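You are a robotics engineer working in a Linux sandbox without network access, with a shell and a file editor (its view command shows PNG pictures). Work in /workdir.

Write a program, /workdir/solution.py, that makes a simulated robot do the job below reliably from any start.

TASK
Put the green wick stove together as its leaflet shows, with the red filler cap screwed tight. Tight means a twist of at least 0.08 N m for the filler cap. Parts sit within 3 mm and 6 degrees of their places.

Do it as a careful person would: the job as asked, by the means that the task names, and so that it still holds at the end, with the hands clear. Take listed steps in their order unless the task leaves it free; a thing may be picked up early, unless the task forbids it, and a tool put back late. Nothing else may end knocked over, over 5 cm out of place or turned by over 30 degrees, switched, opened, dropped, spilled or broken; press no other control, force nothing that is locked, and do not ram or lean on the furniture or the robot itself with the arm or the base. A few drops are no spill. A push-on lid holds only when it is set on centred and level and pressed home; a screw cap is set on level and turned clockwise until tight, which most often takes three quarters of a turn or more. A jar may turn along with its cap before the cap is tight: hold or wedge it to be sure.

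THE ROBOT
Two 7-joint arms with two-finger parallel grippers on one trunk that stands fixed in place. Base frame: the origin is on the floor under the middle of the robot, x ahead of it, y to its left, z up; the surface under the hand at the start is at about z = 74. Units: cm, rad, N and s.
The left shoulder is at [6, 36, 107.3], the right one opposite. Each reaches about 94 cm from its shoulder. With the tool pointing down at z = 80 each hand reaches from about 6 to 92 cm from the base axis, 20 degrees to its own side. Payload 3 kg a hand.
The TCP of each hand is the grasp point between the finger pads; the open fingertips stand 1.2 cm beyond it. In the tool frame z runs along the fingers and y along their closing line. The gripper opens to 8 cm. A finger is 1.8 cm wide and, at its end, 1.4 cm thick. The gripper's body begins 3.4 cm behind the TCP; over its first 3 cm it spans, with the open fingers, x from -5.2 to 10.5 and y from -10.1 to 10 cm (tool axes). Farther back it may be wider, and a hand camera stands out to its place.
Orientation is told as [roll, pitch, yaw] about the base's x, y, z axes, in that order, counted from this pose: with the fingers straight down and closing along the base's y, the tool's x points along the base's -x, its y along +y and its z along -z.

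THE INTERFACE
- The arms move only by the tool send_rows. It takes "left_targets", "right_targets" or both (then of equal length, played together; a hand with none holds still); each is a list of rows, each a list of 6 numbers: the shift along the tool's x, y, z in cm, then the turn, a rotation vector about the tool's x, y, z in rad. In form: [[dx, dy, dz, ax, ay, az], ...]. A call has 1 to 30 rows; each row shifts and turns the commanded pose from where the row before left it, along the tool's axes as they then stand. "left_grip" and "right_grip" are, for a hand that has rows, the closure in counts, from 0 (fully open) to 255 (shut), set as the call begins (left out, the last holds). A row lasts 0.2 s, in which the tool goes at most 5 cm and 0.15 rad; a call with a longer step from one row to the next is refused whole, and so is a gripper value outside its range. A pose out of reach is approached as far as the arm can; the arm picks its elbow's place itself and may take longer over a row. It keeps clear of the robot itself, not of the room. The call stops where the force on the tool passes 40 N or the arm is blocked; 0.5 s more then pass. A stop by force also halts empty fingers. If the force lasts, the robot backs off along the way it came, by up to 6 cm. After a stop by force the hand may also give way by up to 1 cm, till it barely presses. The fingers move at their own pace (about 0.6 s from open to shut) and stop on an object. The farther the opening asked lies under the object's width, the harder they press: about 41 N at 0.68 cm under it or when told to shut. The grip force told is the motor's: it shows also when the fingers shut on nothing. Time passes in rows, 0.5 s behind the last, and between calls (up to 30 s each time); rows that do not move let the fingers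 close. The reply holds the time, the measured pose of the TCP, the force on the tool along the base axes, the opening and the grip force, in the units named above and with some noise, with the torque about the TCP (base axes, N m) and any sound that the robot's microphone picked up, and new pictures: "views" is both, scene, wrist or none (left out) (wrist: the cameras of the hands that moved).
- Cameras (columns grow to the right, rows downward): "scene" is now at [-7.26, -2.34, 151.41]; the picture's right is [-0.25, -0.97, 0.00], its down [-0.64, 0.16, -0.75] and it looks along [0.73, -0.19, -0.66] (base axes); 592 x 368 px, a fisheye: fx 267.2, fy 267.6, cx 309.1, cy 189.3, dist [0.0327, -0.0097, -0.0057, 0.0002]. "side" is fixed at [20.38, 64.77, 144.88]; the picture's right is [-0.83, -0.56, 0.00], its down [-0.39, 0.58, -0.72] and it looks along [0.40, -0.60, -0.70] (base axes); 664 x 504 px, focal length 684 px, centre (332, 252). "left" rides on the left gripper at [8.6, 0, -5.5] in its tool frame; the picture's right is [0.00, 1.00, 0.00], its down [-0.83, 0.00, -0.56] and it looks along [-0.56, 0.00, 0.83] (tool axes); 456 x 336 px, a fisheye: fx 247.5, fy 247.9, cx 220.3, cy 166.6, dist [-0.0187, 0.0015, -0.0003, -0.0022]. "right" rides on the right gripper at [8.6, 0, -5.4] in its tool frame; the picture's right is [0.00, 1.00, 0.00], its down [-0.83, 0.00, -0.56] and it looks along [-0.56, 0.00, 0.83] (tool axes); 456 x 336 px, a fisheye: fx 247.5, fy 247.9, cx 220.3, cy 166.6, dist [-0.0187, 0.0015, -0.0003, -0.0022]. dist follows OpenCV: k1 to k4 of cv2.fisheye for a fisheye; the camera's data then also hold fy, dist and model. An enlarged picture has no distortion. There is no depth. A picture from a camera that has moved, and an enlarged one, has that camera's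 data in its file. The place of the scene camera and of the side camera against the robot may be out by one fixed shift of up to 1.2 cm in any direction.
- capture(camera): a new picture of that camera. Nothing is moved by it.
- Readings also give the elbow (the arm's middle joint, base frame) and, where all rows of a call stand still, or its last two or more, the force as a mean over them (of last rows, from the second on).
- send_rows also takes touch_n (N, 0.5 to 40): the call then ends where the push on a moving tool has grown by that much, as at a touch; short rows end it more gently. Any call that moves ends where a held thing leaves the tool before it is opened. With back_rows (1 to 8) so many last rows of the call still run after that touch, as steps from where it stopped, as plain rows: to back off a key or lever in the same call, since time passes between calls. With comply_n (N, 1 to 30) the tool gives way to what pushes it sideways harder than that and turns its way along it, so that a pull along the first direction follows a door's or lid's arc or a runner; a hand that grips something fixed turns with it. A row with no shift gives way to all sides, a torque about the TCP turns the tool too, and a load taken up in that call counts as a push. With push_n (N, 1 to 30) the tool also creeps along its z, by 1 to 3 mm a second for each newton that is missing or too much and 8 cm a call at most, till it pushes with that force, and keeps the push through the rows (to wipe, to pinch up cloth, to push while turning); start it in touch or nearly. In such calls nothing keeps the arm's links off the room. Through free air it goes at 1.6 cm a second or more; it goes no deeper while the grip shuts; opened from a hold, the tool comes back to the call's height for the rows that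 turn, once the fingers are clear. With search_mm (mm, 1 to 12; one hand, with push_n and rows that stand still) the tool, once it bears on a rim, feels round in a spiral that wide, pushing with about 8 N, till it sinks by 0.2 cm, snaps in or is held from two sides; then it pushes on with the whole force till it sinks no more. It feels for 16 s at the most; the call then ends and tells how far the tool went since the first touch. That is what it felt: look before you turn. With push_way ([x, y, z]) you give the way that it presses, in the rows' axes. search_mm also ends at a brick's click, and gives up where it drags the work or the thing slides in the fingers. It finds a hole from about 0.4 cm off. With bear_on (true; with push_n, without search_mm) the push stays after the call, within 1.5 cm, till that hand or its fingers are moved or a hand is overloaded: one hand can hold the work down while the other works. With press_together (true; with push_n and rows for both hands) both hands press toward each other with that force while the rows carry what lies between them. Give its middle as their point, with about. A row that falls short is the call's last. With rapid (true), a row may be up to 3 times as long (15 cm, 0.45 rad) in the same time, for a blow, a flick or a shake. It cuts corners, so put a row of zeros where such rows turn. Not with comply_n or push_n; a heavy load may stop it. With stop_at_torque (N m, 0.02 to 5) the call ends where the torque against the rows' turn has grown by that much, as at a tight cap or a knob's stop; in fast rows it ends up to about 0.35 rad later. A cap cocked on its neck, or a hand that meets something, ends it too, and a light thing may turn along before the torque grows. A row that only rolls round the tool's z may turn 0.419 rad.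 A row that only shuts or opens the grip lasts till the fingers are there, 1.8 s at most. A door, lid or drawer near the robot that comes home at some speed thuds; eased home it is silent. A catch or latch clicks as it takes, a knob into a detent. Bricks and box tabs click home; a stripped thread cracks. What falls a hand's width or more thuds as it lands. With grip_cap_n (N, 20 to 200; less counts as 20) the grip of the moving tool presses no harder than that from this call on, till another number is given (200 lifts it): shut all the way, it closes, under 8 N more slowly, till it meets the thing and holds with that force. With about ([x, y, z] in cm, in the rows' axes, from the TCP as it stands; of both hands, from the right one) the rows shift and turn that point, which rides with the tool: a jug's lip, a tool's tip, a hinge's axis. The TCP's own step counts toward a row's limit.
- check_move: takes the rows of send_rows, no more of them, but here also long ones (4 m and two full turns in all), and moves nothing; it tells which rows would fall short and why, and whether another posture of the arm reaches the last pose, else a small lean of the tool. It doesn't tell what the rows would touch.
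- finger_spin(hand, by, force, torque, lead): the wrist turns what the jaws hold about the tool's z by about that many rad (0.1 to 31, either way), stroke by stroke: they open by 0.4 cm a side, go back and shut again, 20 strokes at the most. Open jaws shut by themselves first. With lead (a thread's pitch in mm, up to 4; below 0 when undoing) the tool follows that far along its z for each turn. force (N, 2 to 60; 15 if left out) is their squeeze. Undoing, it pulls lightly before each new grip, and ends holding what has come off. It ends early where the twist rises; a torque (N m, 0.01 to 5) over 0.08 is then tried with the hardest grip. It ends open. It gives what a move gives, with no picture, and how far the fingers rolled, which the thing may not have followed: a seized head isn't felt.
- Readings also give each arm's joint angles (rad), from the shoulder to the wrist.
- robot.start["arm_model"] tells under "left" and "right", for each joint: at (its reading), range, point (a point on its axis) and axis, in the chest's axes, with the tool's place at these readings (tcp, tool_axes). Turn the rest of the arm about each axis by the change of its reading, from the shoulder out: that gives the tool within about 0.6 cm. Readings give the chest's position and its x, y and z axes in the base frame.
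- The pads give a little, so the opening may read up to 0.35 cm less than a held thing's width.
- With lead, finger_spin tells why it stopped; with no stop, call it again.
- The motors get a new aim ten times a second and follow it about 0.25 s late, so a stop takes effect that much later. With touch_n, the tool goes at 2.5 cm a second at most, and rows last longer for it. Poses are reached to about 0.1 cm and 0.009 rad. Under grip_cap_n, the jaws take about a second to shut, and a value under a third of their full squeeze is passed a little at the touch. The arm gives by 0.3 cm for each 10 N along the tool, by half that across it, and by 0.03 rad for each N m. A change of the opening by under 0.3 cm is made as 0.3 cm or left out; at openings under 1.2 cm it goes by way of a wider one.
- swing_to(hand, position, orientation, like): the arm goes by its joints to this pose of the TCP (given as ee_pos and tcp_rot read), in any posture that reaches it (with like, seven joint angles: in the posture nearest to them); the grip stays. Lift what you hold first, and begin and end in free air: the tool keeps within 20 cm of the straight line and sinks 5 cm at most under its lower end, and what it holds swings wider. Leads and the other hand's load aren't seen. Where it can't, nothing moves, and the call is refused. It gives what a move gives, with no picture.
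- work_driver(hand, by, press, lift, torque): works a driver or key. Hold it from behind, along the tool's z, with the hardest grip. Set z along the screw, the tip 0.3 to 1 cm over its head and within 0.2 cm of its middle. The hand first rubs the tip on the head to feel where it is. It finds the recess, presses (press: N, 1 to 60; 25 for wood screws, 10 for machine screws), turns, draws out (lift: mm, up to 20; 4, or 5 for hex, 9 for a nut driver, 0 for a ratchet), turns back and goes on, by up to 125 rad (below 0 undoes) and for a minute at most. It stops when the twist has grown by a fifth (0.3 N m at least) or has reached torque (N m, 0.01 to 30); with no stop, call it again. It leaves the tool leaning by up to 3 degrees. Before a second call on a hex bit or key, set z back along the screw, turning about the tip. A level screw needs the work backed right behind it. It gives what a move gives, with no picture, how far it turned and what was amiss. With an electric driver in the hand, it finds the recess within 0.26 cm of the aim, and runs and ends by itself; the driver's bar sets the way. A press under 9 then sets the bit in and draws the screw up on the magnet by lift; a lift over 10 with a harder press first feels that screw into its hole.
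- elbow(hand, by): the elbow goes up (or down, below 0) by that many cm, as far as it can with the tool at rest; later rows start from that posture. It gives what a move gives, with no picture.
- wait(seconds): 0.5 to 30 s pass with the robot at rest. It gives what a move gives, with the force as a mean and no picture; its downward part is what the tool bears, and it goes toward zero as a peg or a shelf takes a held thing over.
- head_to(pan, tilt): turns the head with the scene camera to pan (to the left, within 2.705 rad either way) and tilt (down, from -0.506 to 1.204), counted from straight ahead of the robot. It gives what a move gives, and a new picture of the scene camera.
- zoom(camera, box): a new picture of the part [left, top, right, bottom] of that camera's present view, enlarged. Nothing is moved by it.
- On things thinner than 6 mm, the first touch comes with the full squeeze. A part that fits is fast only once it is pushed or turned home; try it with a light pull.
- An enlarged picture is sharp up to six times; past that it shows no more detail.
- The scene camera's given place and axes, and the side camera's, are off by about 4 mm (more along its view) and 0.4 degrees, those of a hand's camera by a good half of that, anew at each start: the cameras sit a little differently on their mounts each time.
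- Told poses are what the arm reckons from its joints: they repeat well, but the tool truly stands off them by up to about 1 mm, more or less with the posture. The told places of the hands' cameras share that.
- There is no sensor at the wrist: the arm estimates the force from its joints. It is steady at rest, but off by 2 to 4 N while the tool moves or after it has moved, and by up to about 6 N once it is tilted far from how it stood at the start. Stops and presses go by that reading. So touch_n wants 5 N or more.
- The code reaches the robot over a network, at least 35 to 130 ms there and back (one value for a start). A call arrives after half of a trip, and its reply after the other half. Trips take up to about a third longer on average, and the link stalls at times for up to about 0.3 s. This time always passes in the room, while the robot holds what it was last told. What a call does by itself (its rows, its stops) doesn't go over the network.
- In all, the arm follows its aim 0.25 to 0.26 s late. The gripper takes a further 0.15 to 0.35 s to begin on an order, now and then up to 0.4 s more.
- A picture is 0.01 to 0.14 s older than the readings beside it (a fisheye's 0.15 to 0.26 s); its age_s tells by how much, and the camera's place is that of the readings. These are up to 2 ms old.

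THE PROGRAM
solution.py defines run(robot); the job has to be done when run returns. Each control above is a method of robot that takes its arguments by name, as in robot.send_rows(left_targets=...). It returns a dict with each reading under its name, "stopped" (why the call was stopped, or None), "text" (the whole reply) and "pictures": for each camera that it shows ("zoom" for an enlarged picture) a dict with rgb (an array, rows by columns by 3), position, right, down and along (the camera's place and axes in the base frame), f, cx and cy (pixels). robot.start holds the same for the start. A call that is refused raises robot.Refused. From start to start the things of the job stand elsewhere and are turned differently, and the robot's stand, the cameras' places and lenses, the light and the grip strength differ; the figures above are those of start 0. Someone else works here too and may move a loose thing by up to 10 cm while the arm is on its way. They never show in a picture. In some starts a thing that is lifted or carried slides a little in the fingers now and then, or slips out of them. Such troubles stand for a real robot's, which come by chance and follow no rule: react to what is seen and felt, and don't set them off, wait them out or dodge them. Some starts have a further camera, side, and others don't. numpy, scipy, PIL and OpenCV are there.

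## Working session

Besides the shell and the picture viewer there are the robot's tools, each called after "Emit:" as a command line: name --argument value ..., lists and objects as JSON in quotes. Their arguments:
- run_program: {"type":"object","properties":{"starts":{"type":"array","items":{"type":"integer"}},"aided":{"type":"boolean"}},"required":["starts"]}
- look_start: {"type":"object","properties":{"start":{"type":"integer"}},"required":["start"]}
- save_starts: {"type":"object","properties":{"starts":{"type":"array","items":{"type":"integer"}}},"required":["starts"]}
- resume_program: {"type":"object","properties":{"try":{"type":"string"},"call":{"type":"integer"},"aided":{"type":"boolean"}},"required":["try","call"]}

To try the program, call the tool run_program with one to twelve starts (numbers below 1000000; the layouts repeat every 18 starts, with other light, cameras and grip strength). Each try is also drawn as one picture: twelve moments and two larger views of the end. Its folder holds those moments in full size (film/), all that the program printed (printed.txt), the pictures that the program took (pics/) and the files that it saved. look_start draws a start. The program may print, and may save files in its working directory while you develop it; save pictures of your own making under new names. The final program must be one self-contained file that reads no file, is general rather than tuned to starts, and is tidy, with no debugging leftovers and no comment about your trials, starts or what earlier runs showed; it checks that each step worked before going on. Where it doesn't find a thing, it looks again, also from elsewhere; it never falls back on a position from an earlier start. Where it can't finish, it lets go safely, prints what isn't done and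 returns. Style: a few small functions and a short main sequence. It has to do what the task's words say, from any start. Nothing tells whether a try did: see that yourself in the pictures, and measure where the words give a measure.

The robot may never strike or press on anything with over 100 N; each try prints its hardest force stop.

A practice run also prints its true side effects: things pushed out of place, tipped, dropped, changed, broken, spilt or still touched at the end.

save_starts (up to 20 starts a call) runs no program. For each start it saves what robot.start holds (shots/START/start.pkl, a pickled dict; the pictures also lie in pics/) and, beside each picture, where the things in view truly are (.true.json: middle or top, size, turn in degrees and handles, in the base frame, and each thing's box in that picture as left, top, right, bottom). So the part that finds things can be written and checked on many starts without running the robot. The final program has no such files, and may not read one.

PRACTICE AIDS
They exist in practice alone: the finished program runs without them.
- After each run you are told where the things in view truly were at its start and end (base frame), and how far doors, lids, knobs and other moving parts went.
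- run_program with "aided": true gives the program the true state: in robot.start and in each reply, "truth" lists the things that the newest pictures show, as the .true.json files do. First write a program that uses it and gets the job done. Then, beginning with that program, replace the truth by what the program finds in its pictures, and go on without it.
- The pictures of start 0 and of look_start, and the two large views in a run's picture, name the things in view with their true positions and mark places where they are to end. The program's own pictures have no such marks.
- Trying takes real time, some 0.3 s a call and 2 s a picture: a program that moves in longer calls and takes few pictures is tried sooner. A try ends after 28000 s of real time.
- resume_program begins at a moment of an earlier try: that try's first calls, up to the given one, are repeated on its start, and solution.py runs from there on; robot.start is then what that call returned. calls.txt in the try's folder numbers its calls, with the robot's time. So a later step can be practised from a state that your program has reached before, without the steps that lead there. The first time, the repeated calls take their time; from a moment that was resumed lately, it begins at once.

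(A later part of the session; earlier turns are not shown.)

Emit:
run_program --starts '[0,1,2,3,4,5,6,7,8,9,10,11]' --aided true

```text
start 0: the program ran to its end; ended at 593 s after 371 calls; force stops 1, the hardest at 77 N; side effects: ks cap is still touched; picture: runs/036_start0/film.png
truly, at the start (base frame, cm): stove base middle [57.4, -4.5, 79.3], turned -91.0 degrees; burner ring middle [53.3, 12.1, 76.1], turned -91.0 degrees; inner chimney middle [53.4, -47.0, 79.1], turned 24.0 degrees; outer chimney middle [46.0, -22.4, 79.5], turned 165.0 degrees; heat shield middle [68.8, -34.1, 80.1], turned -82.0 degrees; stove leg middle [48.8, -30.3, 82.5], turned -91.0 degrees; stove leg middle [48.7, -36.1, 82.5], turned -91.0 degrees; stove leg middle [48.5, -41.9, 82.5], turned -91.0 degrees; pan support middle [62.0, 32.6, 76.1], turned 94.0 degrees; filler cap middle [48.2, 23.7, 75.7], turned 125.0 degrees; stove parts board middle [57.4, -4.5, 75.8], turned -91.0 degrees; stove leaflet middle [92.4, 6.3, 87.3], turned -102.0 degrees; sieve disc middle [69.5, -58.5, 75.0], turned -90.0 degrees
truly, at the end (base frame, cm): stove base middle [57.4, -4.5, 79.3], turned -91.0 degrees; burner ring middle [53.3, 12.1, 76.1], turned -91.0 degrees; inner chimney middle [53.4, -47.0, 79.1], turned 24.0 degrees; outer chimney middle [46.0, -22.4, 79.5], turned 165.0 degrees; heat shield middle [70.6, -34.6, 79.9], turned -86.0 degrees; stove leg middle [48.8, -30.3, 82.5], turned -91.0 degrees; stove leg middle [48.7, -36.1, 82.5], turned -91.0 degrees; stove leg middle [48.5, -41.9, 82.5], turned -91.0 degrees; pan support middle [62.0, 32.6, 76.1], turned 94.0 degrees; filler cap middle [53.4, -15.0, 119.9], turned 82.0 degrees
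Trouble: the left hand did not get there: the held thing left the tool (test).
Trouble: the filler cap does not go into its seat.
Trouble: the filler cap does not go into its seat.
Trouble: the right hand did not get there: stopped in row 2 (right hand): the force on the tool passed its limit at 77 N (the readings are from after the stop); the commanded pose is now the measured one.
Trouble: the right hand did not get there: out of reach.
Trouble: the right hand did not get there: out of reach.
Trouble: the right hand did not get there: out of reach.
Trouble: the right hand did not get there: out of reach.
Trouble: the right hand did not get there: out of reach.
Trouble: the right hand did not get there: out of reach.
Trouble: the right hand did not get there: out of reach.
Trouble: the right hand did not get there: out of reach.
Trouble: the right hand did not get there: out of reach.
Trouble: the right hand did not get there: out of reach.
Trouble: the right hand did not get there: out of reach.
Trouble: the right hand did not get there: out of reach.
Not done: filler cap, burner ring, inner chimney, outer chimney, heat shield, first leg, second leg, third leg, pan support

start 1: the program ran to its end; ended at 1745 s after 1178 calls; force stops 0; side effects: ks leg0 was dropped, not set down; ks leg2 was dropped, not set down; ks top was dropped, not set down; picture: runs/036_start1/film.png
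truly, at the start (base frame, cm): stove base middle [61.6, -4.6, 79.3], turned -88.0 degrees; burner ring middle [56.7, 11.8, 76.1], turned -88.0 degrees; inner chimney middle [50.9, -24.6, 79.1], turned 32.0 degrees; outer chimney middle [80.8, -22.3, 76.9], turned 86.0 degrees; heat shield middle [65.1, -36.0, 80.1], turned 30.0 degrees; stove leg middle [54.3, -30.8, 82.5], turned -88.0 degrees; stove leg middle [54.5, -36.6, 82.5], turned -88.0 degrees; stove leg middle [54.7, -42.4, 82.5], turned -88.0 degrees; pan support middle [55.1, 32.0, 76.1], turned 17.0 degrees; filler cap middle [74.3, 19.0, 75.3], turned 93.0 degrees; stove parts board middle [61.6, -4.6, 75.8], turned -88.0 degrees; stove leaflet middle [90.7, 17.2, 87.3], turned -81.0 degrees
truly, at the end (base frame, cm): stove base middle [61.6, -4.6, 79.3], turned -89.0 degrees; burner ring middle [61.6, -4.7, 83.3], turned -85.0 degrees; inner chimney middle [61.6, -4.7, 86.7], turned 34.0 degrees; outer chimney middle [61.6, -4.7, 87.1], turned -69.0 degrees; heat shield middle [61.6, -4.8, 87.7], turned 100.0 degrees; stove leg middle [69.5, -4.4, 87.5], turned 59.0 degrees; stove leg middle [57.4, 2.2, 87.5], turned 116.0 degrees; stove leg middle [57.7, -11.6, 87.5], turned -72.0 degrees; pan support middle [61.2, -3.9, 95.1], turned 31.0 degrees; filler cap middle [54.2, -4.8, 80.8], turned 19.0 degrees
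Trouble: the right hand did not get there: the held thing left the tool (test).
Trouble: the right hand did not get there: the held thing left the tool (test).
Trouble: the left hand did not get there: the held thing left the tool (test).
Trouble: the pan support is nowhere to be seen.
Trouble: the pan support does not go into its seat.
The stove is assembled.

start 2: the program ran to its end; ended at 940 s after 633 calls; force stops 0; side effects: none; picture: runs/036_start2/film.png
truly, at the start (base frame, cm): stove base middle [52.6, 5.9, 79.3], turned -90.0 degrees; burner ring middle [48.2, 22.5, 76.1], turned -90.0 degrees; inner chimney middle [51.4, -35.6, 79.1], turned 45.0 degrees; outer chimney middle [50.4, -10.7, 79.5], turned -164.0 degrees; heat shield middle [55.4, -23.7, 80.1], turned 89.0 degrees; stove leg middle [44.5, -20.0, 82.5], turned -90.0 degrees; stove leg middle [44.5, -25.8, 82.5], turned -90.0 degrees; stove leg middle [44.5, -31.6, 82.5], turned -90.0 degrees; pan support middle [53.7, 39.4, 76.1], turned -90.0 degrees; filler cap middle [42.6, 37.2, 75.7], turned -180.0 degrees; stove leaflet middle [80.1, 17.3, 87.3], turned -89.0 degrees; stove parts board middle [52.6, 5.9, 75.8], turned -90.0 degrees; sieve disc middle [64.5, -48.5, 75.0], turned -90.0 degrees; pulp bag middle [78.5, -48.5, 77.2], turned -90.0 degrees
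truly, at the end (base frame, cm): stove base middle [52.6, 6.0, 79.3], turned -90.0 degrees; burner ring middle [52.7, 5.9, 83.3], turned -78.0 degrees; inner chimney middle [52.6, 5.8, 86.7], turned 41.0 degrees; outer chimney middle [52.7, 6.0, 87.1], turned -12.0 degrees; heat shield middle [52.6, 6.0, 87.7], turned 123.0 degrees; stove leg middle [60.6, 5.9, 87.5], turned 59.0 degrees; stove leg middle [48.5, 12.9, 87.5], turned -76.0 degrees; stove leg middle [48.5, -1.0, 87.5], turned -81.0 degrees; pan support middle [53.5, 6.0, 95.1], turned -90.0 degrees; filler cap middle [45.2, 6.0, 80.8], turned -105.0 degrees
Trouble: the left hand did not get there: the held thing left the tool (test).
Trouble: the right hand did not get there: the held thing left the tool (test).
Trouble: the right hand did not get there: the held thing left the tool (test).
The stove is assembled.

start 3: the program ran to its end; ended at 761 s after 485 calls; force stops 0; side effects: none; picture: runs/036_start3/film.png
truly, at the start (base frame, cm): stove base middle [60.8, -0.9, 79.3], turned -92.0 degrees; burner ring middle [56.9, 15.7, 76.1], turned -92.0 degrees; inner chimney middle [49.8, -17.6, 79.1], turned 23.0 degrees; outer chimney middle [57.2, -38.4, 79.5], turned -93.0 degrees; heat shield middle [69.6, -29.5, 80.1], turned 26.0 degrees; stove leg middle [51.8, -26.6, 82.5], turned -92.0 degrees; stove leg middle [51.6, -32.4, 82.5], turned -92.0 degrees; stove leg middle [51.4, -38.2, 82.5], turned -92.0 degrees; pan support middle [59.0, 36.4, 76.1], turned 165.0 degrees; filler cap middle [66.4, 14.9, 75.7], turned -38.0 degrees; stove parts board middle [60.8, -0.9, 75.8], turned -92.0 degrees; stove leaflet middle [91.2, 13.5, 87.3], turned -82.0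 degrees
truly, at the end (base frame, cm): stove base middle [60.8, -0.9, 79.3], turned -92.0 degrees; burner ring middle [59.8, 18.2, 76.1], turned -85.0 degrees; inner chimney middle [49.8, -17.6, 79.1], turned 23.0 degrees; outer chimney middle [57.2, -38.4, 79.5], turned -93.0 degrees; heat shield middle [69.6, -29.5, 80.1], turned 26.0 degrees; stove leg middle [51.8, -26.6, 82.5], turned -92.0 degrees; stove leg middle [51.6, -32.4, 82.5], turned -92.0 degrees; stove leg middle [51.4, -38.2, 82.5], turned -92.0 degrees; pan support middle [59.0, 36.4, 76.1], turned 165.0 degrees; filler cap middle [71.2, 24.1, 76.3], turned 150.0 degrees
Trouble: the left hand did not get there: the held thing left the tool (test).
Not done: filler cap, burner ring, inner chimney, outer chimney, heat shield, first leg, second leg, third leg, pan support

start 4: the program ran to its end; ended at 3368 s after 2253 calls; force stops 0; side effects: none; picture: runs/036_start4/film.png
truly, at the start (base frame, cm): stove base middle [41.6, -5.0, 79.3], turned -88.0 degrees; burner ring middle [36.7, 11.4, 76.1], turned -88.0 degrees; inner chimney middle [47.9, -45.7, 79.1], turned 178.0 degrees; outer chimney middle [47.2, -25.2, 79.5], turned 167.0 degrees; heat shield middle [46.9, -35.8, 80.1], turned -88.0 degrees; stove leg middle [34.3, -31.2, 82.5], turned -88.0 degrees; stove leg middle [34.4, -37.0, 82.5], turned -88.0 degrees; stove leg middle [34.6, -42.8, 82.5], turned -88.0 degrees; pan support middle [40.3, 31.3, 76.1], turned -23.0 degrees; filler cap middle [49.6, 16.8, 75.7], turned -97.0 degrees; stove leaflet middle [78.1, 2.4, 87.3], turned -110.0 degrees; stove parts board middle [41.6, -5.0, 75.8], turned -88.0 degrees; sieve disc middle [59.5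, -58.5, 75.0], turned -90.0 degrees; pulp bag middle [73.5, -58.5, 77.2], turned -90.0 degrees
truly, at the end (base frame, cm): stove base middle [41.5, -4.9, 79.3], turned -89.0 degrees; burner ring middle [41.5, -4.9, 83.3], turned -106.0 degrees; inner chimney middle [41.4, -5.0, 86.7], turned -166.0 degrees; outer chimney middle [41.7, -4.9, 87.1], turned -38.0 degrees; heat shield middle [41.6, -4.9, 87.7], turned -4.0 degrees; stove leg middle [43.5, -15.4, 82.5], turned -87.0 degrees; stove leg middle [34.4, -37.0, 82.5], turned -88.0 degrees; stove leg middle [34.6, -42.8, 82.5], turned -88.0 degrees; pan support middle [40.3, 31.3, 76.1], turned -23.0 degrees; filler cap middle [34.1, -5.0, 80.8], turned -22.0 degrees
truly, parts that move: light switch rocker turns from -7 (shut) to 7 (open) degrees: 7 at the start, 7 to 7 on the way, 7 at the end
Trouble: the right hand did not get there: the held thing left the tool (test).
Trouble: the right hand did not get there: stopped in row 1 (right hand): the held thing left the tool; the commanded pose is now the measured one.
Trouble: the right hand did not get there: the held thing left the tool (test).
Trouble: the first leg is nowhere to be seen.
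Trouble: the first leg is nowhere to be seen.
Trouble: the first leg is nowhere to be seen.
Trouble: the first leg is nowhere to be seen.
Trouble: the first leg is nowhere to be seen.
Trouble: the first leg is nowhere to be seen.
Trouble: the first leg is nowhere to be seen.
Trouble: the first leg is nowhere to be seen.
Trouble: the first leg is nowhere to be seen.
Trouble: the first leg is nowhere to be seen.
Trouble: the first leg is nowhere to be seen.
Trouble: the first leg is nowhere to be seen.
Trouble: the first leg is nowhere to be seen.
Not done: first leg, second leg, third leg, pan support

start 5: the program ran to its end; ended at 634 s after 407 calls; force stops 0; side effects: none; picture: runs/036_start5/film.png
truly, at the start (base frame, cm): stove base middle [77.6, 1.3, 79.3], turned -92.0 degrees; burner ring middle [73.6, 17.9, 76.1], turned -92.0 degrees; inner chimney middle [71.0, -16.2, 79.1], turned -148.0 degrees; outer chimney middle [82.3, -17.4, 79.5], turned -134.0 degrees; heat shield middle [85.0, -31.4, 80.1], turned 134.0 degrees; stove leg middle [68.8, -24.5, 82.5], turned -92.0 degrees; stove leg middle [68.7, -30.3, 82.5], turned -92.0 degrees; stove leg middle [68.5, -36.1, 82.5], turned -92.0 degrees; pan support middle [75.2, 40.1, 76.1], turned -65.0 degrees; filler cap middle [91.2, 17.8, 75.4], turned -31.0 degrees
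truly, at the end (base frame, cm): stove base middle [77.6, 1.3, 79.3], turned -92.0 degrees; burner ring middle [77.6, 1.3, 83.3], turned -78.0 degrees; inner chimney middle [77.6, 1.3, 86.7], turned -73.0 degrees; outer chimney middle [70.1, 20.7, 79.5], turned -129.0 degrees; heat shield middle [85.0, -31.4, 80.1], turned 134.0 degrees; stove leg middle [68.8, -24.5, 82.5], turned -92.0 degrees; stove leg middle [68.7, -30.3, 82.5], turned -92.0 degrees; stove leg middle [68.5, -36.1, 82.5], turned -92.0 degrees; pan support middle [75.2, 40.1, 76.1], turned -65.0 degrees; filler cap middle [70.2, 1.5, 80.8], turned 15.0 degrees; stove parts board middle [77.6, 1.3, 75.8], turned -92.0 degrees
Trouble: the right hand did not get there: the held thing left the tool (test).
Trouble: the left hand did not get there: stopped in row 1 (left hand): the held thing left the tool; the commanded pose is now the measured one.
Trouble: the left hand did not get there: out of reach.
Trouble: the left hand did not get there: out of reach.
Trouble: the left hand did not get there: out of reach.
Trouble: the left hand did not get there: out of reach.
Trouble: the left hand did not get there: out of reach.
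Trouble: the left hand did not get there: out of reach.
Trouble: the left hand did not get there: out of reach.
Trouble: the left hand did not get there: out of reach.
Trouble: the left hand did not get there: out of reach.
Trouble: the left hand did not get there: out of reach.
Trouble: the left hand did not get there: out of reach.
Trouble: the left hand did not get there: out of reach.
Trouble: the left hand did not get there: out of reach.
Not done: outer chimney, heat shield, first leg, second leg, third leg, pan support

start 6: the program ran to its end; ended at 714 s after 496 calls; force stops 0; side effects: none; picture: runs/036_start6/film.png
truly, at the start (base frame, cm): stove base middle [62.6, -1.3, 79.3], turned -91.0 degrees; burner ring middle [52.4, 18.0, 76.1], turned 82.0 degrees; inner chimney middle [65.6, -19.7, 79.1], turned 78.0 degrees; outer chimney middle [81.2, -19.4, 76.9], turned -80.0 degrees; heat shield middle [73.1, -34.1, 80.1], turned -57.0 degrees; stove leg middle [54.4, -27.2, 82.5], turned -91.0 degrees; stove leg middle [54.3, -33.0, 82.5], turned -91.0 degrees; stove leg middle [54.3, -38.8, 82.5], turned -91.0 degrees; pan support middle [58.3, 38.1, 76.1], turned 49.0 degrees; filler cap middle [74.1, 15.5, 75.7], turned 67.0 degrees; stove parts board middle [62.6, -1.3, 75.8], turned -91.0 degrees; stove leaflet middle [97.5, 10.4, 87.3], turned -76.0 degrees
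truly, at the end (base frame, cm): stove base middle [62.6, -1.3, 79.3], turned -91.0 degrees; burner ring middle [52.4, 18.0, 76.1], turned 82.0 degrees; inner chimney middle [65.6, -19.7, 79.1], turned 78.0 degrees; outer chimney middle [81.2, -19.4, 76.9], turned -80.0 degrees; heat shield middle [73.1, -34.1, 80.1], turned -57.0 degrees; stove leg middle [54.4, -27.2, 82.5], turned -91.0 degrees; stove leg middle [54.3, -33.0, 82.5], turned -91.0 degrees; stove leg middle [54.3, -38.8, 82.5], turned -91.0 degrees; pan support middle [58.3, 38.1, 76.1], turned 49.0 degrees; filler cap middle [72.4, 25.6, 76.3], turned 180.0 degrees
Trouble: the left hand did not get there: the held thing left the tool (test).
Not done: filler cap, burner ring, inner chimney, outer chimney, heat shield, first leg, second leg, third leg, pan support

start 7: the program ran to its end; ended at 1256 s after 827 calls; force stops 0; side effects: ks leg0 was dropped, not set down; ks outer was dropped, not set down; ks leg2 was dropped, not set down; picture: runs/036_start7/film.png
truly, at the start (base frame, cm): stove base middle [46.5, -9.2, 79.3], turned -91.0 degrees; burner ring middle [42.3, 7.4, 76.1], turned -91.0 degrees; inner chimney middle [30.3, -54.9, 76.0], turned 132.0 degrees; outer chimney middle [53.5, -29.9, 79.5], turned 81.0 degrees; heat shield middle [46.2, -41.0, 80.1], turned -17.0 degrees; stove leg middle [38.0, -35.0, 82.5], turned -91.0 degrees; stove leg middle [37.9, -40.8, 82.5], turned -91.0 degrees; stove leg middle [37.8, -46.6, 82.5], turned -91.0 degrees; pan support middle [41.9, 23.9, 76.1], turned -80.0 degrees; filler cap middle [52.3, 5.9, 75.7], turned 31.0 degrees; stove parts board middle [46.5, -9.2, 75.8], turned -91.0 degrees; stove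 leaflet middle [74.2, 10.6, 87.3], turned -87.0 degrees; sieve disc middle [59.5, -63.5, 75.0], turned -90.0 degrees
truly, at the end (base frame, cm): stove base middle [46.5, -9.2, 79.3], turned -91.0 degrees; burner ring middle [46.4, -9.2, 83.3], turned -108.0 degrees; inner chimney middle [46.4, -9.1, 86.7], turned 67.0 degrees; outer chimney middle [46.5, -9.2, 87.1], turned 73.0 degrees; heat shield middle [46.4, -9.1, 87.7], turned 17.0 degrees; stove leg middle [54.4, -9.3, 87.5], turned -91.0 degrees; stove leg middle [42.6, -2.2, 87.5], turned -68.0 degrees; stove leg middle [42.3, -16.1, 87.5], turned -75.0 degrees; pan support middle [47.4, -9.3, 95.1], turned -91.0 degrees; filler cap middle [39.1, -9.1, 80.8], turned 104.0 degrees
Trouble: the right hand did not get there: the held thing left the tool (test).
Trouble: the right hand did not get there: the held thing left the tool (test).
Trouble: the right hand did not get there: the held thing left the tool (test).
The stove is assembled.

start 8: the program ran to its end; ended at 1320 s after 863 calls; force stops 0; side effects: none; picture: runs/036_start8/film.png
truly, at the start (base frame, cm): stove base middle [51.4, -1.0, 79.3], turned -89.0 degrees; burner ring middle [46.7, 15.5, 76.1], turned -89.0 degrees; inner chimney middle [34.2, -32.3, 75.9], turned -95.0 degrees; outer chimney middle [65.9, -20.5, 79.1], turned 159.0 degrees; heat shield middle [53.1, -35.9, 80.1], turned -79.0 degrees; stove leg middle [43.7, -27.1, 82.5], turned -89.0 degrees; stove leg middle [43.7, -32.9, 82.5], turned -89.0 degrees; stove leg middle [43.8, -38.7, 82.5], turned -89.0 degrees; pan support middle [54.1, 35.4, 76.1], turned -100.0 degrees; filler cap middle [62.7, 15.3, 75.7], turned 14.0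 degrees; stove parts board middle [51.4, -1.0, 75.8], turned -89.0 degrees; sieve disc middle [64.5, -53.5, 75.0], turned -90.0 degrees; stove leaflet middle [83.5, 14.5, 87.3], turned -83.0 degrees; pulp bag middle [78.5, -53.5, 77.2], turned -90.0 degrees; drip pan middle [66.9, -68.5, 75.0], turned -90.0 degrees
truly, at the end (base frame, cm): stove base middle [51.4, -1.0, 79.3], turned -90.0 degrees; burner ring middle [51.4, -0.9, 83.3], turned -78.0 degrees; inner chimney middle [51.4, -0.9, 86.7], turned -21.0 degrees; outer chimney middle [51.4, -0.9, 87.1], turned -126.0 degrees; heat shield middle [51.4, -0.9, 87.7], turned -72.0 degrees; stove leg middle [59.3, -0.9, 87.5], turned 30.0 degrees; stove leg middle [47.3, 5.9, 87.5], turned 45.0 degrees; stove leg middle [47.3, -7.9, 87.5], turned -84.0 degrees; pan support middle [52.3, -1.0, 95.1], turned -90.0 degrees; filler cap middle [44.0, -1.0, 80.8], turned 92.0 degrees
Trouble: the left hand did not get there: the held thing left the tool (test).
Trouble: the right hand did not get there: the held thing left the tool (test).
Trouble: the right hand did not get there: the held thing left the tool (test).
The stove is assembled.

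start 9: the program ran to its end; ended at 1038 s after 667 calls; force stops 0; side effects: none; picture: runs/036_start9/film.png
truly, at the start (base frame, cm): stove base middle [47.9, -4.7, 79.3], turned -90.0 degrees; burner ring middle [43.4, 11.8, 76.1], turned -90.0 degrees; inner chimney middle [40.1, -25.1, 79.1], turned 168.0 degrees; outer chimney middle [59.9, -21.3, 79.5], turned 18.0 degrees; heat shield middle [58.6, -38.5, 80.1], turned -90.0 degrees; stove leg middle [40.0, -30.7, 82.5], turned -90.0 degrees; stove leg middle [40.0, -36.5, 82.5], turned -90.0 degrees; stove leg middle [40.0, -42.3, 82.5], turned -90.0 degrees; pan support middle [51.0, 32.4, 76.1], turned 83.0 degrees; filler cap middle [36.3, 25.3, 75.7], turned 133.0 degrees; stove parts board middle [47.9, -4.7, 75.8], turned -90.0 degrees; sieve disc middle [59.5, -58.5, 75.0], turned -90.0 degrees; stove leaflet middle [76.6, 9.8, 87.3], turned -92.0 degrees; pulp bag middle [73.5, -58.5, 77.2], turned -90.0 degrees
truly, at the end (base frame, cm): stove base middle [47.9, -4.6, 79.3], turned -90.0 degrees; burner ring middle [47.9, -4.6, 83.3], turned -71.0 degrees; inner chimney middle [47.9, -4.6, 86.7], turned -172.0 degrees; outer chimney middle [48.0, -4.6, 87.1], turned 49.0 degrees; heat shield middle [47.8, -4.7, 87.7], turned -36.0 degrees; stove leg middle [55.8, -4.7, 87.5], turned 25.0 degrees; stove leg middle [43.8, 2.3, 87.5], turned -76.0 degrees; stove leg middle [43.7, -11.6, 87.5], turned -73.0 degrees; pan support middle [47.4, -3.9, 95.1], turned 30.0 degrees; filler cap middle [40.5, -4.6, 80.8], turned -48.0 degrees
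Trouble: the left hand did not get there: the held thing left the tool (test).
Trouble: the right hand did not get there: the held thing left the tool (test).
Trouble: the right hand did not get there: the held thing left the tool (test).
Trouble: the first leg is not in the fingers as it should be.
The stove is assembled.

start 10: the program ran to its end; ended at 986 s after 673 calls; force stops 1, the hardest at 40 N; side effects: none; picture: runs/036_start10/film.png
truly, at the start (base frame, cm): stove base middle [56.5, -4.5, 79.3], turned -90.0 degrees; burner ring middle [52.0, 12.0, 76.1], turned -90.0 degrees; inner chimney middle [38.2, -22.7, 76.0], turned 85.0 degrees; outer chimney middle [55.8, -54.0, 76.8], turned -178.0 degrees; heat shield middle [65.3, -28.8, 80.1], turned 127.0 degrees; stove leg middle [48.5, -30.5, 82.5], turned -90.0 degrees; stove leg middle [48.5, -36.3, 82.5], turned -90.0 degrees; stove leg middle [48.5, -42.1, 82.5], turned -90.0 degrees; pan support middle [55.7, 32.4, 76.1], turned 14.0 degrees; filler cap middle [69.4, 14.6, 75.5], turned -124.0 degrees; stove parts board middle [56.5, -4.5, 75.8], turned -90.0 degrees; stove leaflet middle [87.4, 12.5, 87.3], turned -101.0 degrees; sieve disc middle [69.5, -58.5, 75.0], turned -90.0 degrees
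truly, at the end (base frame, cm): stove base middle [56.8, -4.3, 79.3], turned -91.0 degrees; burner ring middle [56.7, -4.3, 83.3], turned -90.0 degrees; inner chimney middle [56.8, -4.2, 86.7], turned 85.0 degrees; outer chimney middle [56.8, -4.3, 87.1], turned 29.0 degrees; heat shield middle [56.7, -4.3, 87.7], turned 158.0 degrees; stove leg middle [64.8, -4.5, 87.5], turned 135.0 degrees; stove leg middle [52.6, 2.7, 87.5], turned -167.0 degrees; stove leg middle [48.5, -42.1, 82.5], turned -90.0 degrees; pan support middle [55.7, 32.4, 76.1], turned 14.0 degrees; filler cap middle [49.4, -4.2, 80.8], turned 142.0 degrees; stove parts board middle [56.5, -4.5, 75.8], turned -90.0 degrees; stove leaflet middle [87.4, 12.5, 87.3], turned -101.0 degrees
Trouble: the left hand did not get there: the held thing left the tool (test).
Trouble: the right hand did not get there: the held thing left the tool (test).
Trouble: the left hand did not get there: out of reach.
Trouble: the left hand did not get there: out of reach.
Trouble: the left hand did not get there: out of reach.
Trouble: the left hand did not get there: out of reach.
Trouble: the left hand did not get there: out of reach.
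Trouble: the left hand did not get there: out of reach.
Trouble: the left hand did not get there: out of reach.
Trouble: the left hand did not get there: out of reach.
Trouble: the left hand did not get there: out of reach.
Trouble: the left hand did not get there: out of reach.
Trouble: the left hand did not get there: out of reach.
Trouble: the left hand did not get there: out of reach.
Trouble: the left hand did not get there: out of reach.
Trouble: the left hand did not get there: out of reach.
Trouble: the left hand did not get there: out of reach.
Not done: second leg, third leg, pan support

start 11: the program ran to its end; ended at 753 s after 536 calls; force stops 0; side effects: none; picture: runs/036_start11/film.png
truly, at the start (base frame, cm): stove base middle [50.8, -0.1, 79.3], turned -88.0 degrees; burner ring middle [45.6, 16.2, 76.1], turned -88.0 degrees; inner chimney middle [47.0, -42.4, 79.1], turned -152.0 degrees; outer chimney middle [54.9, -17.0, 79.5], turned -133.0 degrees; heat shield middle [53.1, -27.6, 80.1], turned -88.0 degrees; stove leg middle [43.8, -26.4, 82.5], turned -88.0 degrees; stove leg middle [44.1, -32.2, 82.5], turned -88.0 degrees; stove leg middle [44.3, -38.0, 82.5], turned -88.0 degrees; pan support middle [52.8, 33.1, 76.1], turned -88.0 degrees; filler cap middle [64.6, -16.6, 75.4], turned -78.0 degrees; stove leaflet middle [81.7, 16.4, 87.3], turned -76.0 degrees; sieve disc middle [64.5, -53.5, 75.0], turned -90.0 degrees; stove parts board middle [50.8, -0.1, 75.8], turned -88.0 degrees; pulp bag middle [78.5, -53.5, 77.2], turned -90.0 degrees
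truly, at the end (base frame, cm): stove base middle [50.8, -0.1, 79.3], turned -88.0 degrees; burner ring middle [45.6, 16.2, 76.1], turned -88.0 degrees; inner chimney middle [47.0, -42.4, 79.1], turned -152.0 degrees; outer chimney middle [54.9, -17.0, 79.5], turned -133.0 degrees; heat shield middle [53.1, -27.6, 80.1], turned -88.0 degrees; stove leg middle [43.8, -26.4, 82.5], turned -88.0 degrees; stove leg middle [44.1, -32.2, 82.5], turned -88.0 degrees; stove leg middle [44.3, -38.0, 82.5], turned -88.0 degrees; pan support middle [52.8, 33.1, 76.1], turned -88.0 degrees; filler cap middle [61.9, -40.1, 76.3], turned -122.0 degrees
Trouble: the right hand did not get there: the held thing left the tool (test).
Not done: filler cap, burner ring, inner chimney, outer chimney, heat shield, first leg, second leg, third leg, pan support
```

```bash
cd /workdir; for s in 0 5 10; do echo "=== $s"; awk '/test drop/{p=1} p' runs/036_start$s/log.txt | grep -vE "^\S+ \S+ +#[0-9]+ (spot|track_base)" | cut -c1-200 | awk '/out of reach/{n++} n<3' | tail -48; done
```

```text
=== 0
[220 290s] examine foot in tool [-0.09  0.02  1.99] axis [-0.01 -0.   -1.  ] opening 2.71
[225 295s]    stop send_rows stopped in row 8 (right hand): TOUCH [[-0.1, 0.0, -0.5]]
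[227 296s]   #58 examine filler cap 0.84 [50.07 -4.34 82.04] tilt 0.5 err [0.07 0.06 0.04] true tilt 180
[227 296s] examine foot in tool [-0.07  0.03  2.01] axis [-0.02  0.   -1.  ] opening 2.71
[230 299s]   #59 examine filler cap 0.85 [50.06 -4.36 83.35] tilt 0.2 err [0.06 0.04 0.05] true tilt 180
[230 299s] examine foot in tool [-0.07 -0.01  2.01] axis [-0.01 -0.   -1.  ] opening 2.71
[235 304s]    stop send_rows stopped in row 8 (right hand): TOUCH [[-0.1, -0.1, 1.2]]
[237 306s]   #61 examine filler cap 0.85 [50.16 -4.36 82.05] tilt 0.1 err [0.16 0.04 0.05] true tilt 180
[237 306s] examine foot in tool [-0.1   0.    1.98] axis [-0.01  0.   -1.  ] opening 2.71
[238 307s] TROUBLE the filler cap does not go into its seat
[242 313s]    stop send_rows stopped in row 2 (right hand): the force on the tool passed its limit at 77 N (the readings are from after the [[-1.6, 1.4, 4.9]]
[242 313s] TROUBLE the right hand did not get there: stopped in row 2 (right hand): the force on the tool passed its limit at 77 N (the readings are from after the stop); the commanded pose is now the
[247 322s]    stop send_rows stopped in row 18 (right hand): TOUCH [[0.9, -0.9, -1.2]]
[250 326s] let_go
[252 328s] recover
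[260 337s]   #62 inspect filler cap 0.94 [ 61.86 -22.5   75.83] tilt 0.8 err [0.06 0.1  0.13] true tilt 180
[260 337s] is_seated filler cap False [  4.68 -17.91   0.  ]
[261 337s] plan filler cap right final grip [0.  0.  1.8] 0.0 pick [ 61.85 -22.51  76.72] lean 1 heading 81 wound 0.4 place [50.11 -4.34 81.68] lean 0 heading 29 wound -0.9
[266 344s]   #63 confirm filler cap 0.95 [ 61.86 -22.53  75.85] tilt 0.4 err [0.06 0.07 0.15] true tilt 180
[270 349s]   #64 confirm filler cap 0.95 [ 61.86 -22.53  75.82] tilt 0.3 err [0.06 0.07 0.12] true tilt 180
[274 353s]   #65 examine filler cap 0.91 [ 61.95 -22.39  80.22] tilt 1.0 err [0.05 0.21 0.02] true tilt 180
[274 353s] examine foot in tool [-0.07 -0.05  1.88] axis [ 0.01 -0.   -1.  ] opening 2.81
[279 358s]   #66 examine filler cap 0.89 [49.98 -4.32 84.84] tilt 1.5 err [0.08 0.08 0.04] true tilt 179
[279 358s] examine foot in tool [-0.02  0.02  1.82] axis [-0.01  0.   -1.  ] opening 2.81
[284 364s]    stop send_rows stopped in row 7 (right hand): TOUCH [[0.3, -0.3, 0.6]]
[286 366s]   #68 examine filler cap 0.89 [50.04 -4.27 82.06] tilt 0.2 err [0.14 0.13 0.06] true tilt 180
[286 366s] examine foot in tool [-0.02  0.05  1.83] axis [-0.02 -0.   -1.  ] opening 2.81
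[289 368s]   #69 examine filler cap 0.88 [50.05 -4.36 83.35] tilt 0.2 err [0.15 0.14 0.05] true tilt 180
[289 368s] examine foot in tool [-0.03  0.01  1.84] axis [-0.02 -0.   -1.  ] opening 2.81
[294 374s]    stop send_rows stopped in row 7 (right hand): TOUCH [[0.6, -1.1, -0.9]]
[296 375s]   #71 examine filler cap 0.90 [50.04 -4.34 82.03] tilt 0.2 err [0.14 0.06 0.03] true tilt 180
[296 375s] examine foot in tool [-0.02 -0.01  1.86] axis [-0.03  0.   -1.  ] opening 2.81
[297 404s]    spin [49.99, -4.36, 83.12] [-0.7, 0.5, -1.4] stops so far: 1, the hardest at 77 N | fingers rolled: 6.301 | strokes: 4
[298 434s]    spin [49.86, -4.47, 83.17] [-0.1, 0.4, 0.6] stops so far: 1, the hardest at 77 N | fingers rolled: 6.301 | strokes: 4
[299 463s]    spin [49.74, -4.57, 83.24] [0.4, 0.3, -1.2] stops so far: 1, the hardest at 77 N | fingers rolled: 6.301 | strokes: 4
[300 493s]    spin [49.7, -4.83, 83.3] [-1.6, -1.9, -1.2] stops so far: 1, the hardest at 77 N | fingers rolled: 6.301 | strokes: 4
[303 496s] let_go
[317 515s]   #73 inspect filler cap 0.93 [49.76 -4.79 82.14] tilt 0.6 err [-0.04 -0.09  0.14] true tilt 180
[317 515s] is_seated filler cap False [-7.65 -0.39  6.41]
[323 528s] plan filler cap right final grip [0.  0.  1.5] 0.0 pick [49.76 -4.78 82.79] lean 1 heading 31 wound -0.9 place [50.03 -4.42 81.38] lean 0 heading 28 wound -0.9
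[328 533s]   #74 confirm filler cap 0.93 [49.81 -4.68 82.11] tilt 0.5 err [0.01 0.02 0.11] true tilt 180
[332 537s]   #75 confirm filler cap 0.91 [49.81 -4.67 82.06] tilt 0.4 err [0.01 0.03 0.06] true tilt 180
[334 548s]    stop finger_spin it has come off its thread and is still held []
[334 548s]    spin [49.74, -4.7, 83.45] [0.6, -0.8, -2.7] stops so far: 1, the hardest at 77 N | fingers rolled: -4.014 | strokes: 2 | stopped: it has come off its thread and is still held
[337 551s]   #76 examine filler cap 0.84 [49.76 -4.8  87.24] tilt 1.6 err [-0.04 -0.    0.04] true tilt 179
[337 551s] examine foot in tool [-0.09  0.    1.63] axis [ 0.01 -0.02 -1.  ] opening 2.81
[338 554s] TROUBLE the right hand did not get there: out of reach
[341 558s] TROUBLE the right hand did not get there: out of reach
=== 5
[252 421s] TROUBLE the right hand did not get there: the held thing left the tool (test)
[254 423s] recover
[263 433s]   #56 inspect outer chimney 0.19 [77.84 -7.58 79.22] tilt 3.9 err [-3.76  7.82  1.42] true tilt 90
[263 433s]   #57 inspect outer chimney 0.37 [ 80.97 -13.34  79.05] tilt 21.0 err [-0.63  2.06  1.25] true tilt 90
[263 433s]   #58 inspect outer chimney 0.40 [ 81.02 -12.14  77.63] tilt 90.5 err [-0.58  3.26 -0.17] true tilt 90
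[275 448s]   #60 inspect outer chimney 0.75 [ 81.63 -15.33  77.83] tilt 90.9 err [0.03 0.07 0.03] true tilt 90
[275 448s]   #61 inspect outer chimney 0.75 [ 81.63 -15.33  77.83] tilt 90.9 err [0.03 0.07 0.03] true tilt 90
[275 448s]   #62 inspect outer chimney 0.75 [ 81.62 -15.29  77.83] tilt 89.2 err [0.02 0.11 0.03] true tilt 90
[275 448s] is_seated outer chimney False [  3.32 -12.13   2.79]
[276 448s] plan outer chimney right spot grip [0.67 0.   4.82] 72.0 pick [ 81.67 -15.53  78.39] lean 17 heading -77 wound -2.4 place [71.88 18.35 78.29] lean 23 heading 163 wound 1.4
[281 458s]   #63 confirm outer chimney 0.67 [ 81.65 -15.33  77.78] tilt 88.9 err [ 0.05  0.07 -0.02] true tilt 90
[285 464s]   #64 confirm outer chimney 0.67 [ 81.63 -15.34  77.86] tilt 87.5 err [0.03 0.06 0.06] true tilt 90
[289 469s]   #65 examine outer chimney 0.72 [ 81.71 -15.36  82.14] tilt 91.2 err [ 0.11  0.04 -0.16] true tilt 90
[289 469s] examine foot in tool [4.24 0.09 2.02] axis [-0.96 -0.01 -0.28] opening 5.7
[295 485s]   #66 examine outer chimney 0.76 [72.23 18.63 80.87] tilt 89.0 err [0.03 0.13 0.07] true tilt 89
[295 485s] examine foot in tool [ 4.36 -0.12  1.93] axis [-0.96 -0.01 -0.3 ] opening 5.7
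[297 489s]    stop send_rows stopped in row 11 (right hand): TOUCH [[-0.5, -1.0, -1.5]]
[300 493s] let_go
[312 513s]   #67 inspect outer chimney 0.69 [72.16 18.44 77.93] tilt 89.6 err [ 0.06 -0.16  0.13] true tilt 90
[312 513s]   #68 inspect outer chimney 0.70 [72.16 18.44 77.92] tilt 89.5 err [ 0.06 -0.16  0.12] true tilt 90
[312 513s]   #69 inspect outer chimney 0.70 [72.13 18.45 77.93] tilt 90.4 err [ 0.03 -0.15  0.13] true tilt 90
[312 513s] is_seated outer chimney False [-1.64 15.85  2.73]
[313 513s] plan outer chimney left spot grip [0.35 0.   7.55] 45.0 pick [69.27 19.21 78.05] lean 45 heading -195 wound -2.4 place [69.92 21.01 82.45] lean 45 heading -60 wound -0.0
[318 523s]   #70 confirm outer chimney 0.74 [72.11 18.46 77.83] tilt 90.0 err [ 0.01 -0.14  0.03] true tilt 90
[322 530s]   #71 confirm outer chimney 0.73 [72.1  18.44 77.87] tilt 89.6 err [-0.   -0.16  0.07] true tilt 90
[326 534s]   #72 examine outer chimney 0.68 [72.14 18.36 82.38] tilt 90.2 err [-0.06 -0.14  0.08] true tilt 90
[326 534s] examine foot in tool [5.19 0.04 5.47] axis [-0.7   0.01 -0.72] opening 5.74
[327 536s]    sound ['heard: thud']
[328 537s]    stop send_rows stopped in row 1 (left hand): the held thing left the tool; the commanded pose is now the measured one [[0.0, -0.3, 0.1]]
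[328 537s] TROUBLE the left hand did not get there: stopped in row 1 (left hand): the held thing left the tool; the commanded pose is now the measured one
[331 541s] recover
[338 552s]   #73 inspect outer chimney 0.72 [70.79 18.65 77.89] tilt 90.2 err [ 0.09 -0.05  0.09] true tilt 90
[338 552s]   #74 inspect outer chimney 0.69 [70.76 18.64 77.85] tilt 89.2 err [ 0.06 -0.06  0.05] true tilt 90
[338 552s]   #75 inspect outer chimney 0.72 [70.75 18.66 77.89] tilt 89.9 err [ 0.05 -0.04  0.09] true tilt 90
[338 552s] is_seated outer chimney False [-2.95 16.16  2.75]
[339 552s] plan outer chimney left spot grip [0.35 0.   7.55] 45.0 pick [67.91 19.3  78.  ] lean 45 heading -193 wound -2.3 place [69.92 21.01 82.45] lean 45 heading -60 wound -0.0
[344 564s]   #76 confirm outer chimney 0.76 [70.73 18.65 77.82] tilt 90.4 err [ 0.03 -0.05  0.02] true tilt 90
[348 571s]   #77 confirm outer chimney 0.72 [70.69 18.65 77.86] tilt 90.1 err [-0.01 -0.05  0.06] true tilt 90
[352 575s]   #78 examine outer chimney 0.72 [70.68 18.58 82.3 ] tilt 89.4 err [-0.02 -0.12  0.1 ] true tilt 90
[352 575s] examine foot in tool [5.03 0.07 5.53] axis [-0.69  0.01 -0.72] opening 5.74
[357 584s]   #79 examine outer chimney 0.78 [70.02 20.62 82.52] tilt 0.5 err [0.02 0.02 0.02] true tilt 0
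[357 584s] examine foot in tool [ 5.01 -0.04  5.5 ] axis [-0.7   0.01 -0.71] opening 5.74
[359 588s]    stop send_rows stopped in row 9 (left hand): TOUCH [[-1.7, -1.4, 0.8]]
[362 592s] let_go
[364 594s] TROUBLE the left hand did not get there: out of reach
[367 597s] recover
[368 598s] TROUBLE the left hand did not get there: out of reach
[371 601s] recover
=== 10
[504 772s]   #103 confirm stove leg 0.77 [ 48.43 -30.48  82.57] tilt 0.3 err [-0.07  0.02  0.07] true tilt 0
[508 778s]   #104 confirm stove leg 0.78 [ 48.42 -30.48  82.51] tilt 0.3 err [-0.08  0.02  0.01] true tilt 0
[512 782s]   #105 examine stove leg 0.70 [ 48.25 -30.53  86.96] tilt 0.4 err [-0.05 -0.03  0.06] true tilt 0
[512 782s] examine foot in tool [-0.06 -0.09 12.37] axis [ 0.01 -0.   -1.  ] opening 1.2
[518 794s]   #106 examine stove leg 0.89 [64.55 -4.52 92.91] tilt 0.4 err [-0.05 -0.02  0.11] true tilt 0
[518 794s] examine foot in tool [-0.14  0.01 12.34] axis [ 0.01 -0.   -1.  ] opening 1.2
[523 802s]    stop send_rows stopped in row 18 (right hand): TOUCH [[-0.1, 0.4, -0.1]]
[525 804s]   #108 examine stove leg 0.89 [64.76 -4.45 87.57] tilt 0.6 err [ 0.06 -0.05  0.07] true tilt 1
[525 804s] examine foot in tool [-0.03  0.01 12.34] axis [ 0.01  0.   -1.  ] opening 1.2
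[528 809s] let_go
[538 819s]   #110 inspect stove leg 0.84 [64.69 -4.45 87.51] tilt 0.1 err [-0.11  0.05  0.01] true tilt 0
[538 819s] is_seated first leg True [ 8.1  -0.2   5.02]
[546 830s]   #111 inspect stove leg 0.81 [ 48.42 -36.26  82.47] tilt 0.1 err [-0.08  0.04 -0.03] true tilt 0
[546 830s] is_seated second leg False [ -8.13 -32.03   0.11]
[547 830s] plan second leg right final grip [ 0.  -0.  12.4] 0.0 pick [ 48.43 -36.27  87.3 ] lean 0 heading -67 wound -2.0 place [52.58  2.66 92.32] lean 0 heading -45 wound -2.3
[552 841s]   #112 confirm stove leg 0.68 [ 48.4  -36.24  82.56] tilt 0.2 err [-0.1   0.06  0.06] true tilt 0
[556 847s]   #113 confirm stove leg 0.78 [ 48.41 -36.28  82.53] tilt 0.1 err [-0.09  0.02  0.03] true tilt 0
[560 851s]   #114 examine stove leg 0.73 [ 48.34 -36.36  87.08] tilt 0.3 err [-0.06 -0.06  0.08] true tilt 0
[560 851s] examine foot in tool [-0.05 -0.06 12.38] axis [ 0.01 -0.   -1.  ] opening 1.2
[563 858s]    sound ['heard: thud']
[563 858s]    test drop second leg 0.79 [-4.9  -1.43 22.55]
[563 858s] TROUBLE the right hand did not get there: the held thing left the tool (test)
[565 860s] recover
[575 870s]   #116 inspect stove leg 0.08 [51.56 -5.53 82.25] tilt 2.0 err [-13.24  -1.03  -5.25] true tilt 0
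[575 870s]   #117 inspect stove leg 0.20 [52.29 -7.08 78.77] tilt 26.7 err [-12.51  -2.58  -8.73] true tilt 0
[575 870s]   #118 inspect stove leg 0.00 [52.92 -7.53 75.52] tilt 111.7 err [-11.88  -3.03 -11.98] true tilt 0
[594 898s]   #122 inspect stove leg 0.30 [45.9   9.97 76.85] tilt 100.6 err [-0.5  -0.23  1.35] true tilt 90
[594 898s]   #123 inspect stove leg 0.40 [46.33 10.58 76.63] tilt 104.6 err [-0.07  0.38  1.13] true tilt 90
[594 898s]   #124 inspect stove leg 0.56 [46.4  10.19 75.49] tilt 90.2 err [-0.   -0.01 -0.01] true tilt 90
[602 908s]   #125 inspect stove leg 0.58 [46.36 10.18 75.47] tilt 90.1 err [-0.04 -0.02 -0.03] true tilt 90
[602 908s]   #126 inspect stove leg 0.50 [46.96  9.98 75.38] tilt 88.3 err [ 0.56 -0.22 -0.12] true tilt 90
[602 908s]   #127 inspect stove leg 0.58 [46.37 10.18 75.47] tilt 90.1 err [-0.03 -0.02 -0.03] true tilt 90
[602 908s] is_seated second leg False [-3.2  12.45  0.53]
[603 908s] plan second leg left final grip [ 0.35 -0.   12.75] 45.0 pick [41.39 11.54 75.82] lean 45 heading -195 wound -2.0 place [52.64  2.93 92.67] lean 45 heading -61 wound 0.3
[608 917s]   #128 confirm stove leg 0.65 [46.31 10.19 75.38] tilt 89.3 err [-0.09 -0.01 -0.12] true tilt 90
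[612 922s]   #129 confirm stove leg 0.71 [46.31 10.18 75.39] tilt 89.8 err [-0.09 -0.02 -0.11] true tilt 90
[616 926s]   #130 examine stove leg 0.77 [46.27 10.08 79.92] tilt 89.6 err [-0.13  0.08 -0.08] true tilt 90
[616 926s] examine foot in tool [ 8.76 -0.08  9.3 ] axis [-0.71 -0.   -0.71] opening 1.13
[621 938s]   #131 examine stove leg 0.78 [52.84  2.77 92.84] tilt 0.2 err [-0.06 -0.03  0.04] true tilt 0
[621 938s] examine foot in tool [8.84 0.07 9.29] axis [-0.71 -0.   -0.71] opening 1.13
[626 946s]    stop send_rows stopped in row 18 (left hand): TOUCH [[1.5, -0.3, 3.5]]
[628 947s]   #133 examine stove leg 0.78 [52.75  2.74 87.48] tilt 0.3 err [-0.05  0.04 -0.02] true tilt 0
[628 947s] examine foot in tool [8.94 0.08 9.23] axis [-0.71 -0.   -0.71] opening 1.13
[631 952s] let_go
[632 954s] TROUBLE the left hand did not get there: out of reach
[635 956s] recover
[636 957s] TROUBLE the left hand did not get there: out of reach
[638 959s] recover
```

```bash
cd /workdir; awk '/test drop/{p=1} p' runs/036_start0/log.txt | cut -c1-200 | head -42; sed -n 236,244p runs/036_start0/calls.txt; grep -E "stop send.*limit|blocked" runs/036_start10/log.txt | cut -c1-250; grep -B6 -A3 "passed its limit" runs/036_start10/log.txt | cut -c1-200
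```

```text
[74 120s]    test drop filler cap 1.00 [-7.3   0.74 10.48]
[74 120s] TROUBLE the left hand did not get there: the held thing left the tool (test)
[77 124s] recover
[87 134s]   #21 track_base stove base 0.82 [57.43 -4.63 79.3 ] tilt 0.1 err [ 0.03 -0.13 -0.  ] true tilt 0
[87 134s]   #22 inspect filler cap 0.17 [50.17 -3.82 80.4 ] tilt 8.7 err [-0.03 -3.92 -0.2 ] true tilt 177
[87 134s]   #23 inspect filler cap 0.66 [50.12  0.35 80.42] tilt 16.2 err [-0.08  0.25 -0.18] true tilt 177
[96 144s]   #24 track_base stove base 0.87 [57.43 -4.59 79.3 ] tilt 0.1 err [ 0.03 -0.09  0.  ] true tilt 0
[96 144s]   #25 inspect filler cap 0.60 [50.26  0.15 80.45] tilt 20.3 err [ 0.06  0.05 -0.15] true tilt 177
[96 144s]   #26 inspect filler cap 0.92 [50.16  0.   80.71] tilt 2.4 err [-0.04 -0.1   0.11] true tilt 177
[96 144s]   #27 inspect filler cap 0.47 [47.34  2.08 75.52] tilt 24.5 err [-2.86  1.98 -5.08] true tilt 177
[96 144s] is_seated filler cap False [-7.36  4.37  4.97]
[97 144s] plan filler cap left final grip [0.  0.  1.8] 0.0 pick [50.12  0.02 81.66] lean 2 heading -98 wound -0.2 place [50.02 -4.38 81.69] lean 0 heading -32 wound 1.0
[102 153s]   #28 confirm filler cap 0.93 [50.14 -0.05 80.64] tilt 3.2 err [-0.06 -0.15  0.04] true tilt 177
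[106 158s]   #29 confirm filler cap 0.89 [50.14 -0.04 80.69] tilt 2.4 err [-0.06 -0.14  0.09] true tilt 177
[110 162s]   #30 examine filler cap 0.81 [50.08 -0.05 85.12] tilt 2.5 err [-0.02 -0.15  0.02] true tilt 177
[110 162s] examine foot in tool [-0.01  0.    1.75] axis [-0.01  0.   -1.  ] opening 2.81
[115 168s]   #31 examine filler cap 0.86 [50.07 -4.39 84.77] tilt 0.6 err [ 0.07 -0.09  0.07] true tilt 179
[115 168s] examine foot in tool [-0.03 -0.01  1.76] axis [-0.01 -0.   -1.  ] opening 2.77
[117 170s]   #32 track_base stove base 0.85 [57.52 -4.64 79.3 ] tilt 0.1 err [ 0.12 -0.14  0.  ] true tilt 0
[120 174s]    stop send_rows stopped in row 8 (left hand): TOUCH [[1.5, -1.5, 0.4]]
[122 175s]   #33 examine filler cap 0.86 [50.03 -4.4  82.06] tilt 0.1 err [ 0.03 -0.1   0.06] true tilt 180
[122 175s] examine foot in tool [ 0.02 -0.05  1.76] axis [-0.01 -0.   -1.  ] opening 2.77
[125 178s]   #34 examine filler cap 0.84 [50.05 -4.44 83.3 ] tilt 0.2 err [ 0.05 -0.14  0.1 ] true tilt 180
[125 178s] examine foot in tool [ 0.01 -0.03  1.75] axis [-0.01 -0.   -1.  ] opening 2.77
[127 179s]   #35 track_base stove base 0.84 [57.52 -4.66 79.3 ] tilt 0.1 err [ 0.12 -0.16  0.  ] true tilt 0
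[130 183s]    stop send_rows stopped in row 8 (left hand): TOUCH [[-0.3, -1.5, 0.0]]
[132 184s]   #36 examine filler cap 0.86 [50.07 -4.38 82.04] tilt 0.2 err [ 0.07 -0.08  0.04] true tilt 180
[132 184s] examine foot in tool [ 0.04 -0.07  1.8 ] axis [-0.01 -0.01 -1.  ] opening 2.77
[135 187s]   #37 examine filler cap 0.86 [50.11 -4.39 83.28] tilt 0.1 err [ 0.11 -0.09  0.08] true tilt 180
[135 187s] examine foot in tool [ 0.02 -0.03  1.77] axis [-0.01 -0.   -1.  ] opening 2.77
[137 189s]   #38 track_base stove base 0.84 [57.48 -4.65 79.3 ] tilt 0.1 err [ 0.08 -0.15  0.  ] true tilt 0
[140 193s]    stop send_rows stopped in row 8 (left hand): TOUCH [[0.0, -2.3, 0.2]]
[142 194s]   #39 examine filler cap 0.87 [50.08 -4.39 82.06] tilt 0.3 err [ 0.08 -0.09  0.06] true tilt 180
[142 194s] examine foot in tool [ 0.   -0.06  1.76] axis [-0.01 -0.   -1.  ] opening 2.77
[145 196s]   #40 examine filler cap 0.83 [50.1  -4.37 83.26] tilt 0.2 err [ 0.1  -0.07  0.06] true tilt 180
[145 196s] examine foot in tool [ 0.03 -0.04  1.78] axis [-0.01 -0.   -1.  ] opening 2.77
[147 198s]   #41 track_base stove base 0.83 [57.45 -4.64 79.3 ] tilt 0.1 err [ 0.05 -0.14  0.  ] true tilt 0
[150 202s]    stop send_rows stopped in row 8 (left hand): TOUCH [[-1.4, -1.3, 1.5]]
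[152 203s]   #42 examine filler cap 0.87 [50.03 -4.36 82.06] tilt 0.1 err [ 0.03 -0.16  0.06] true tilt 180
[152 203s] examine foot in tool [ 0.04 -0.06  1.74] axis [-0.02 -0.   -1.  ] opening 2.77
[153 204s] TROUBLE the filler cap does not go into its seat
[160 216s] let_go
236 305.6 s wait
237 305.6 s zoom
238 307.0 s send_rows
239 307.8 s send_rows
240 309.7 s send_rows
241 312.0 s send_rows
242 313.1 s send_rows
243 313.9 s send_rows
244 315.9 s send_rows
[162 287s]    stop send_rows stopped in row 15 (left hand): the force on the tool passed its limit at 40 N (the readings are from after the [[5.9, -2.6, -3.1]]
[148 270s]   #35 confirm burner ring 0.77 [51.93 12.02 76.1 ] tilt 0.2 err [-0.07  0.02  0.  ] true tilt 0
[152 274s]   #36 examine burner ring 0.82 [51.92 12.04 80.58] tilt 0.3 err [-0.08  0.04 -0.02] true tilt 0
[152 274s] examine foot in tool [-0.08  0.01  2.64] axis [ 0.01 -0.   -1.  ] opening 3.06
[157 279s]   #37 examine burner ring 0.80 [56.45 -4.22 87.8 ] tilt 0.4 err [-0.05 -0.02  0.  ] true tilt 0
[157 279s] examine foot in tool [-0.08  0.02  2.63] axis [ 0. -0. -1.] opening 3.06
[159 281s]   #38 track_base stove base 0.83 [56.42 -4.29 79.3 ] tilt 0.1 err [-0.08  0.01  0.  ] true tilt 0
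[162 287s]    stop send_rows stopped in row 15 (left hand): the force on the tool passed its limit at 40 N (the readings are from after the [[5.9, -2.6, -3.1]]
[164 288s]   #39 examine burner ring 0.83 [56.62 -4.3  83.36] tilt 0.9 err [-0.08 -0.   -0.04] true tilt 1
[164 288s] examine foot in tool [-0.06 -0.    2.6 ] axis [ 0.01  0.02 -1.  ] opening 3.04
[167 293s] let_go
```

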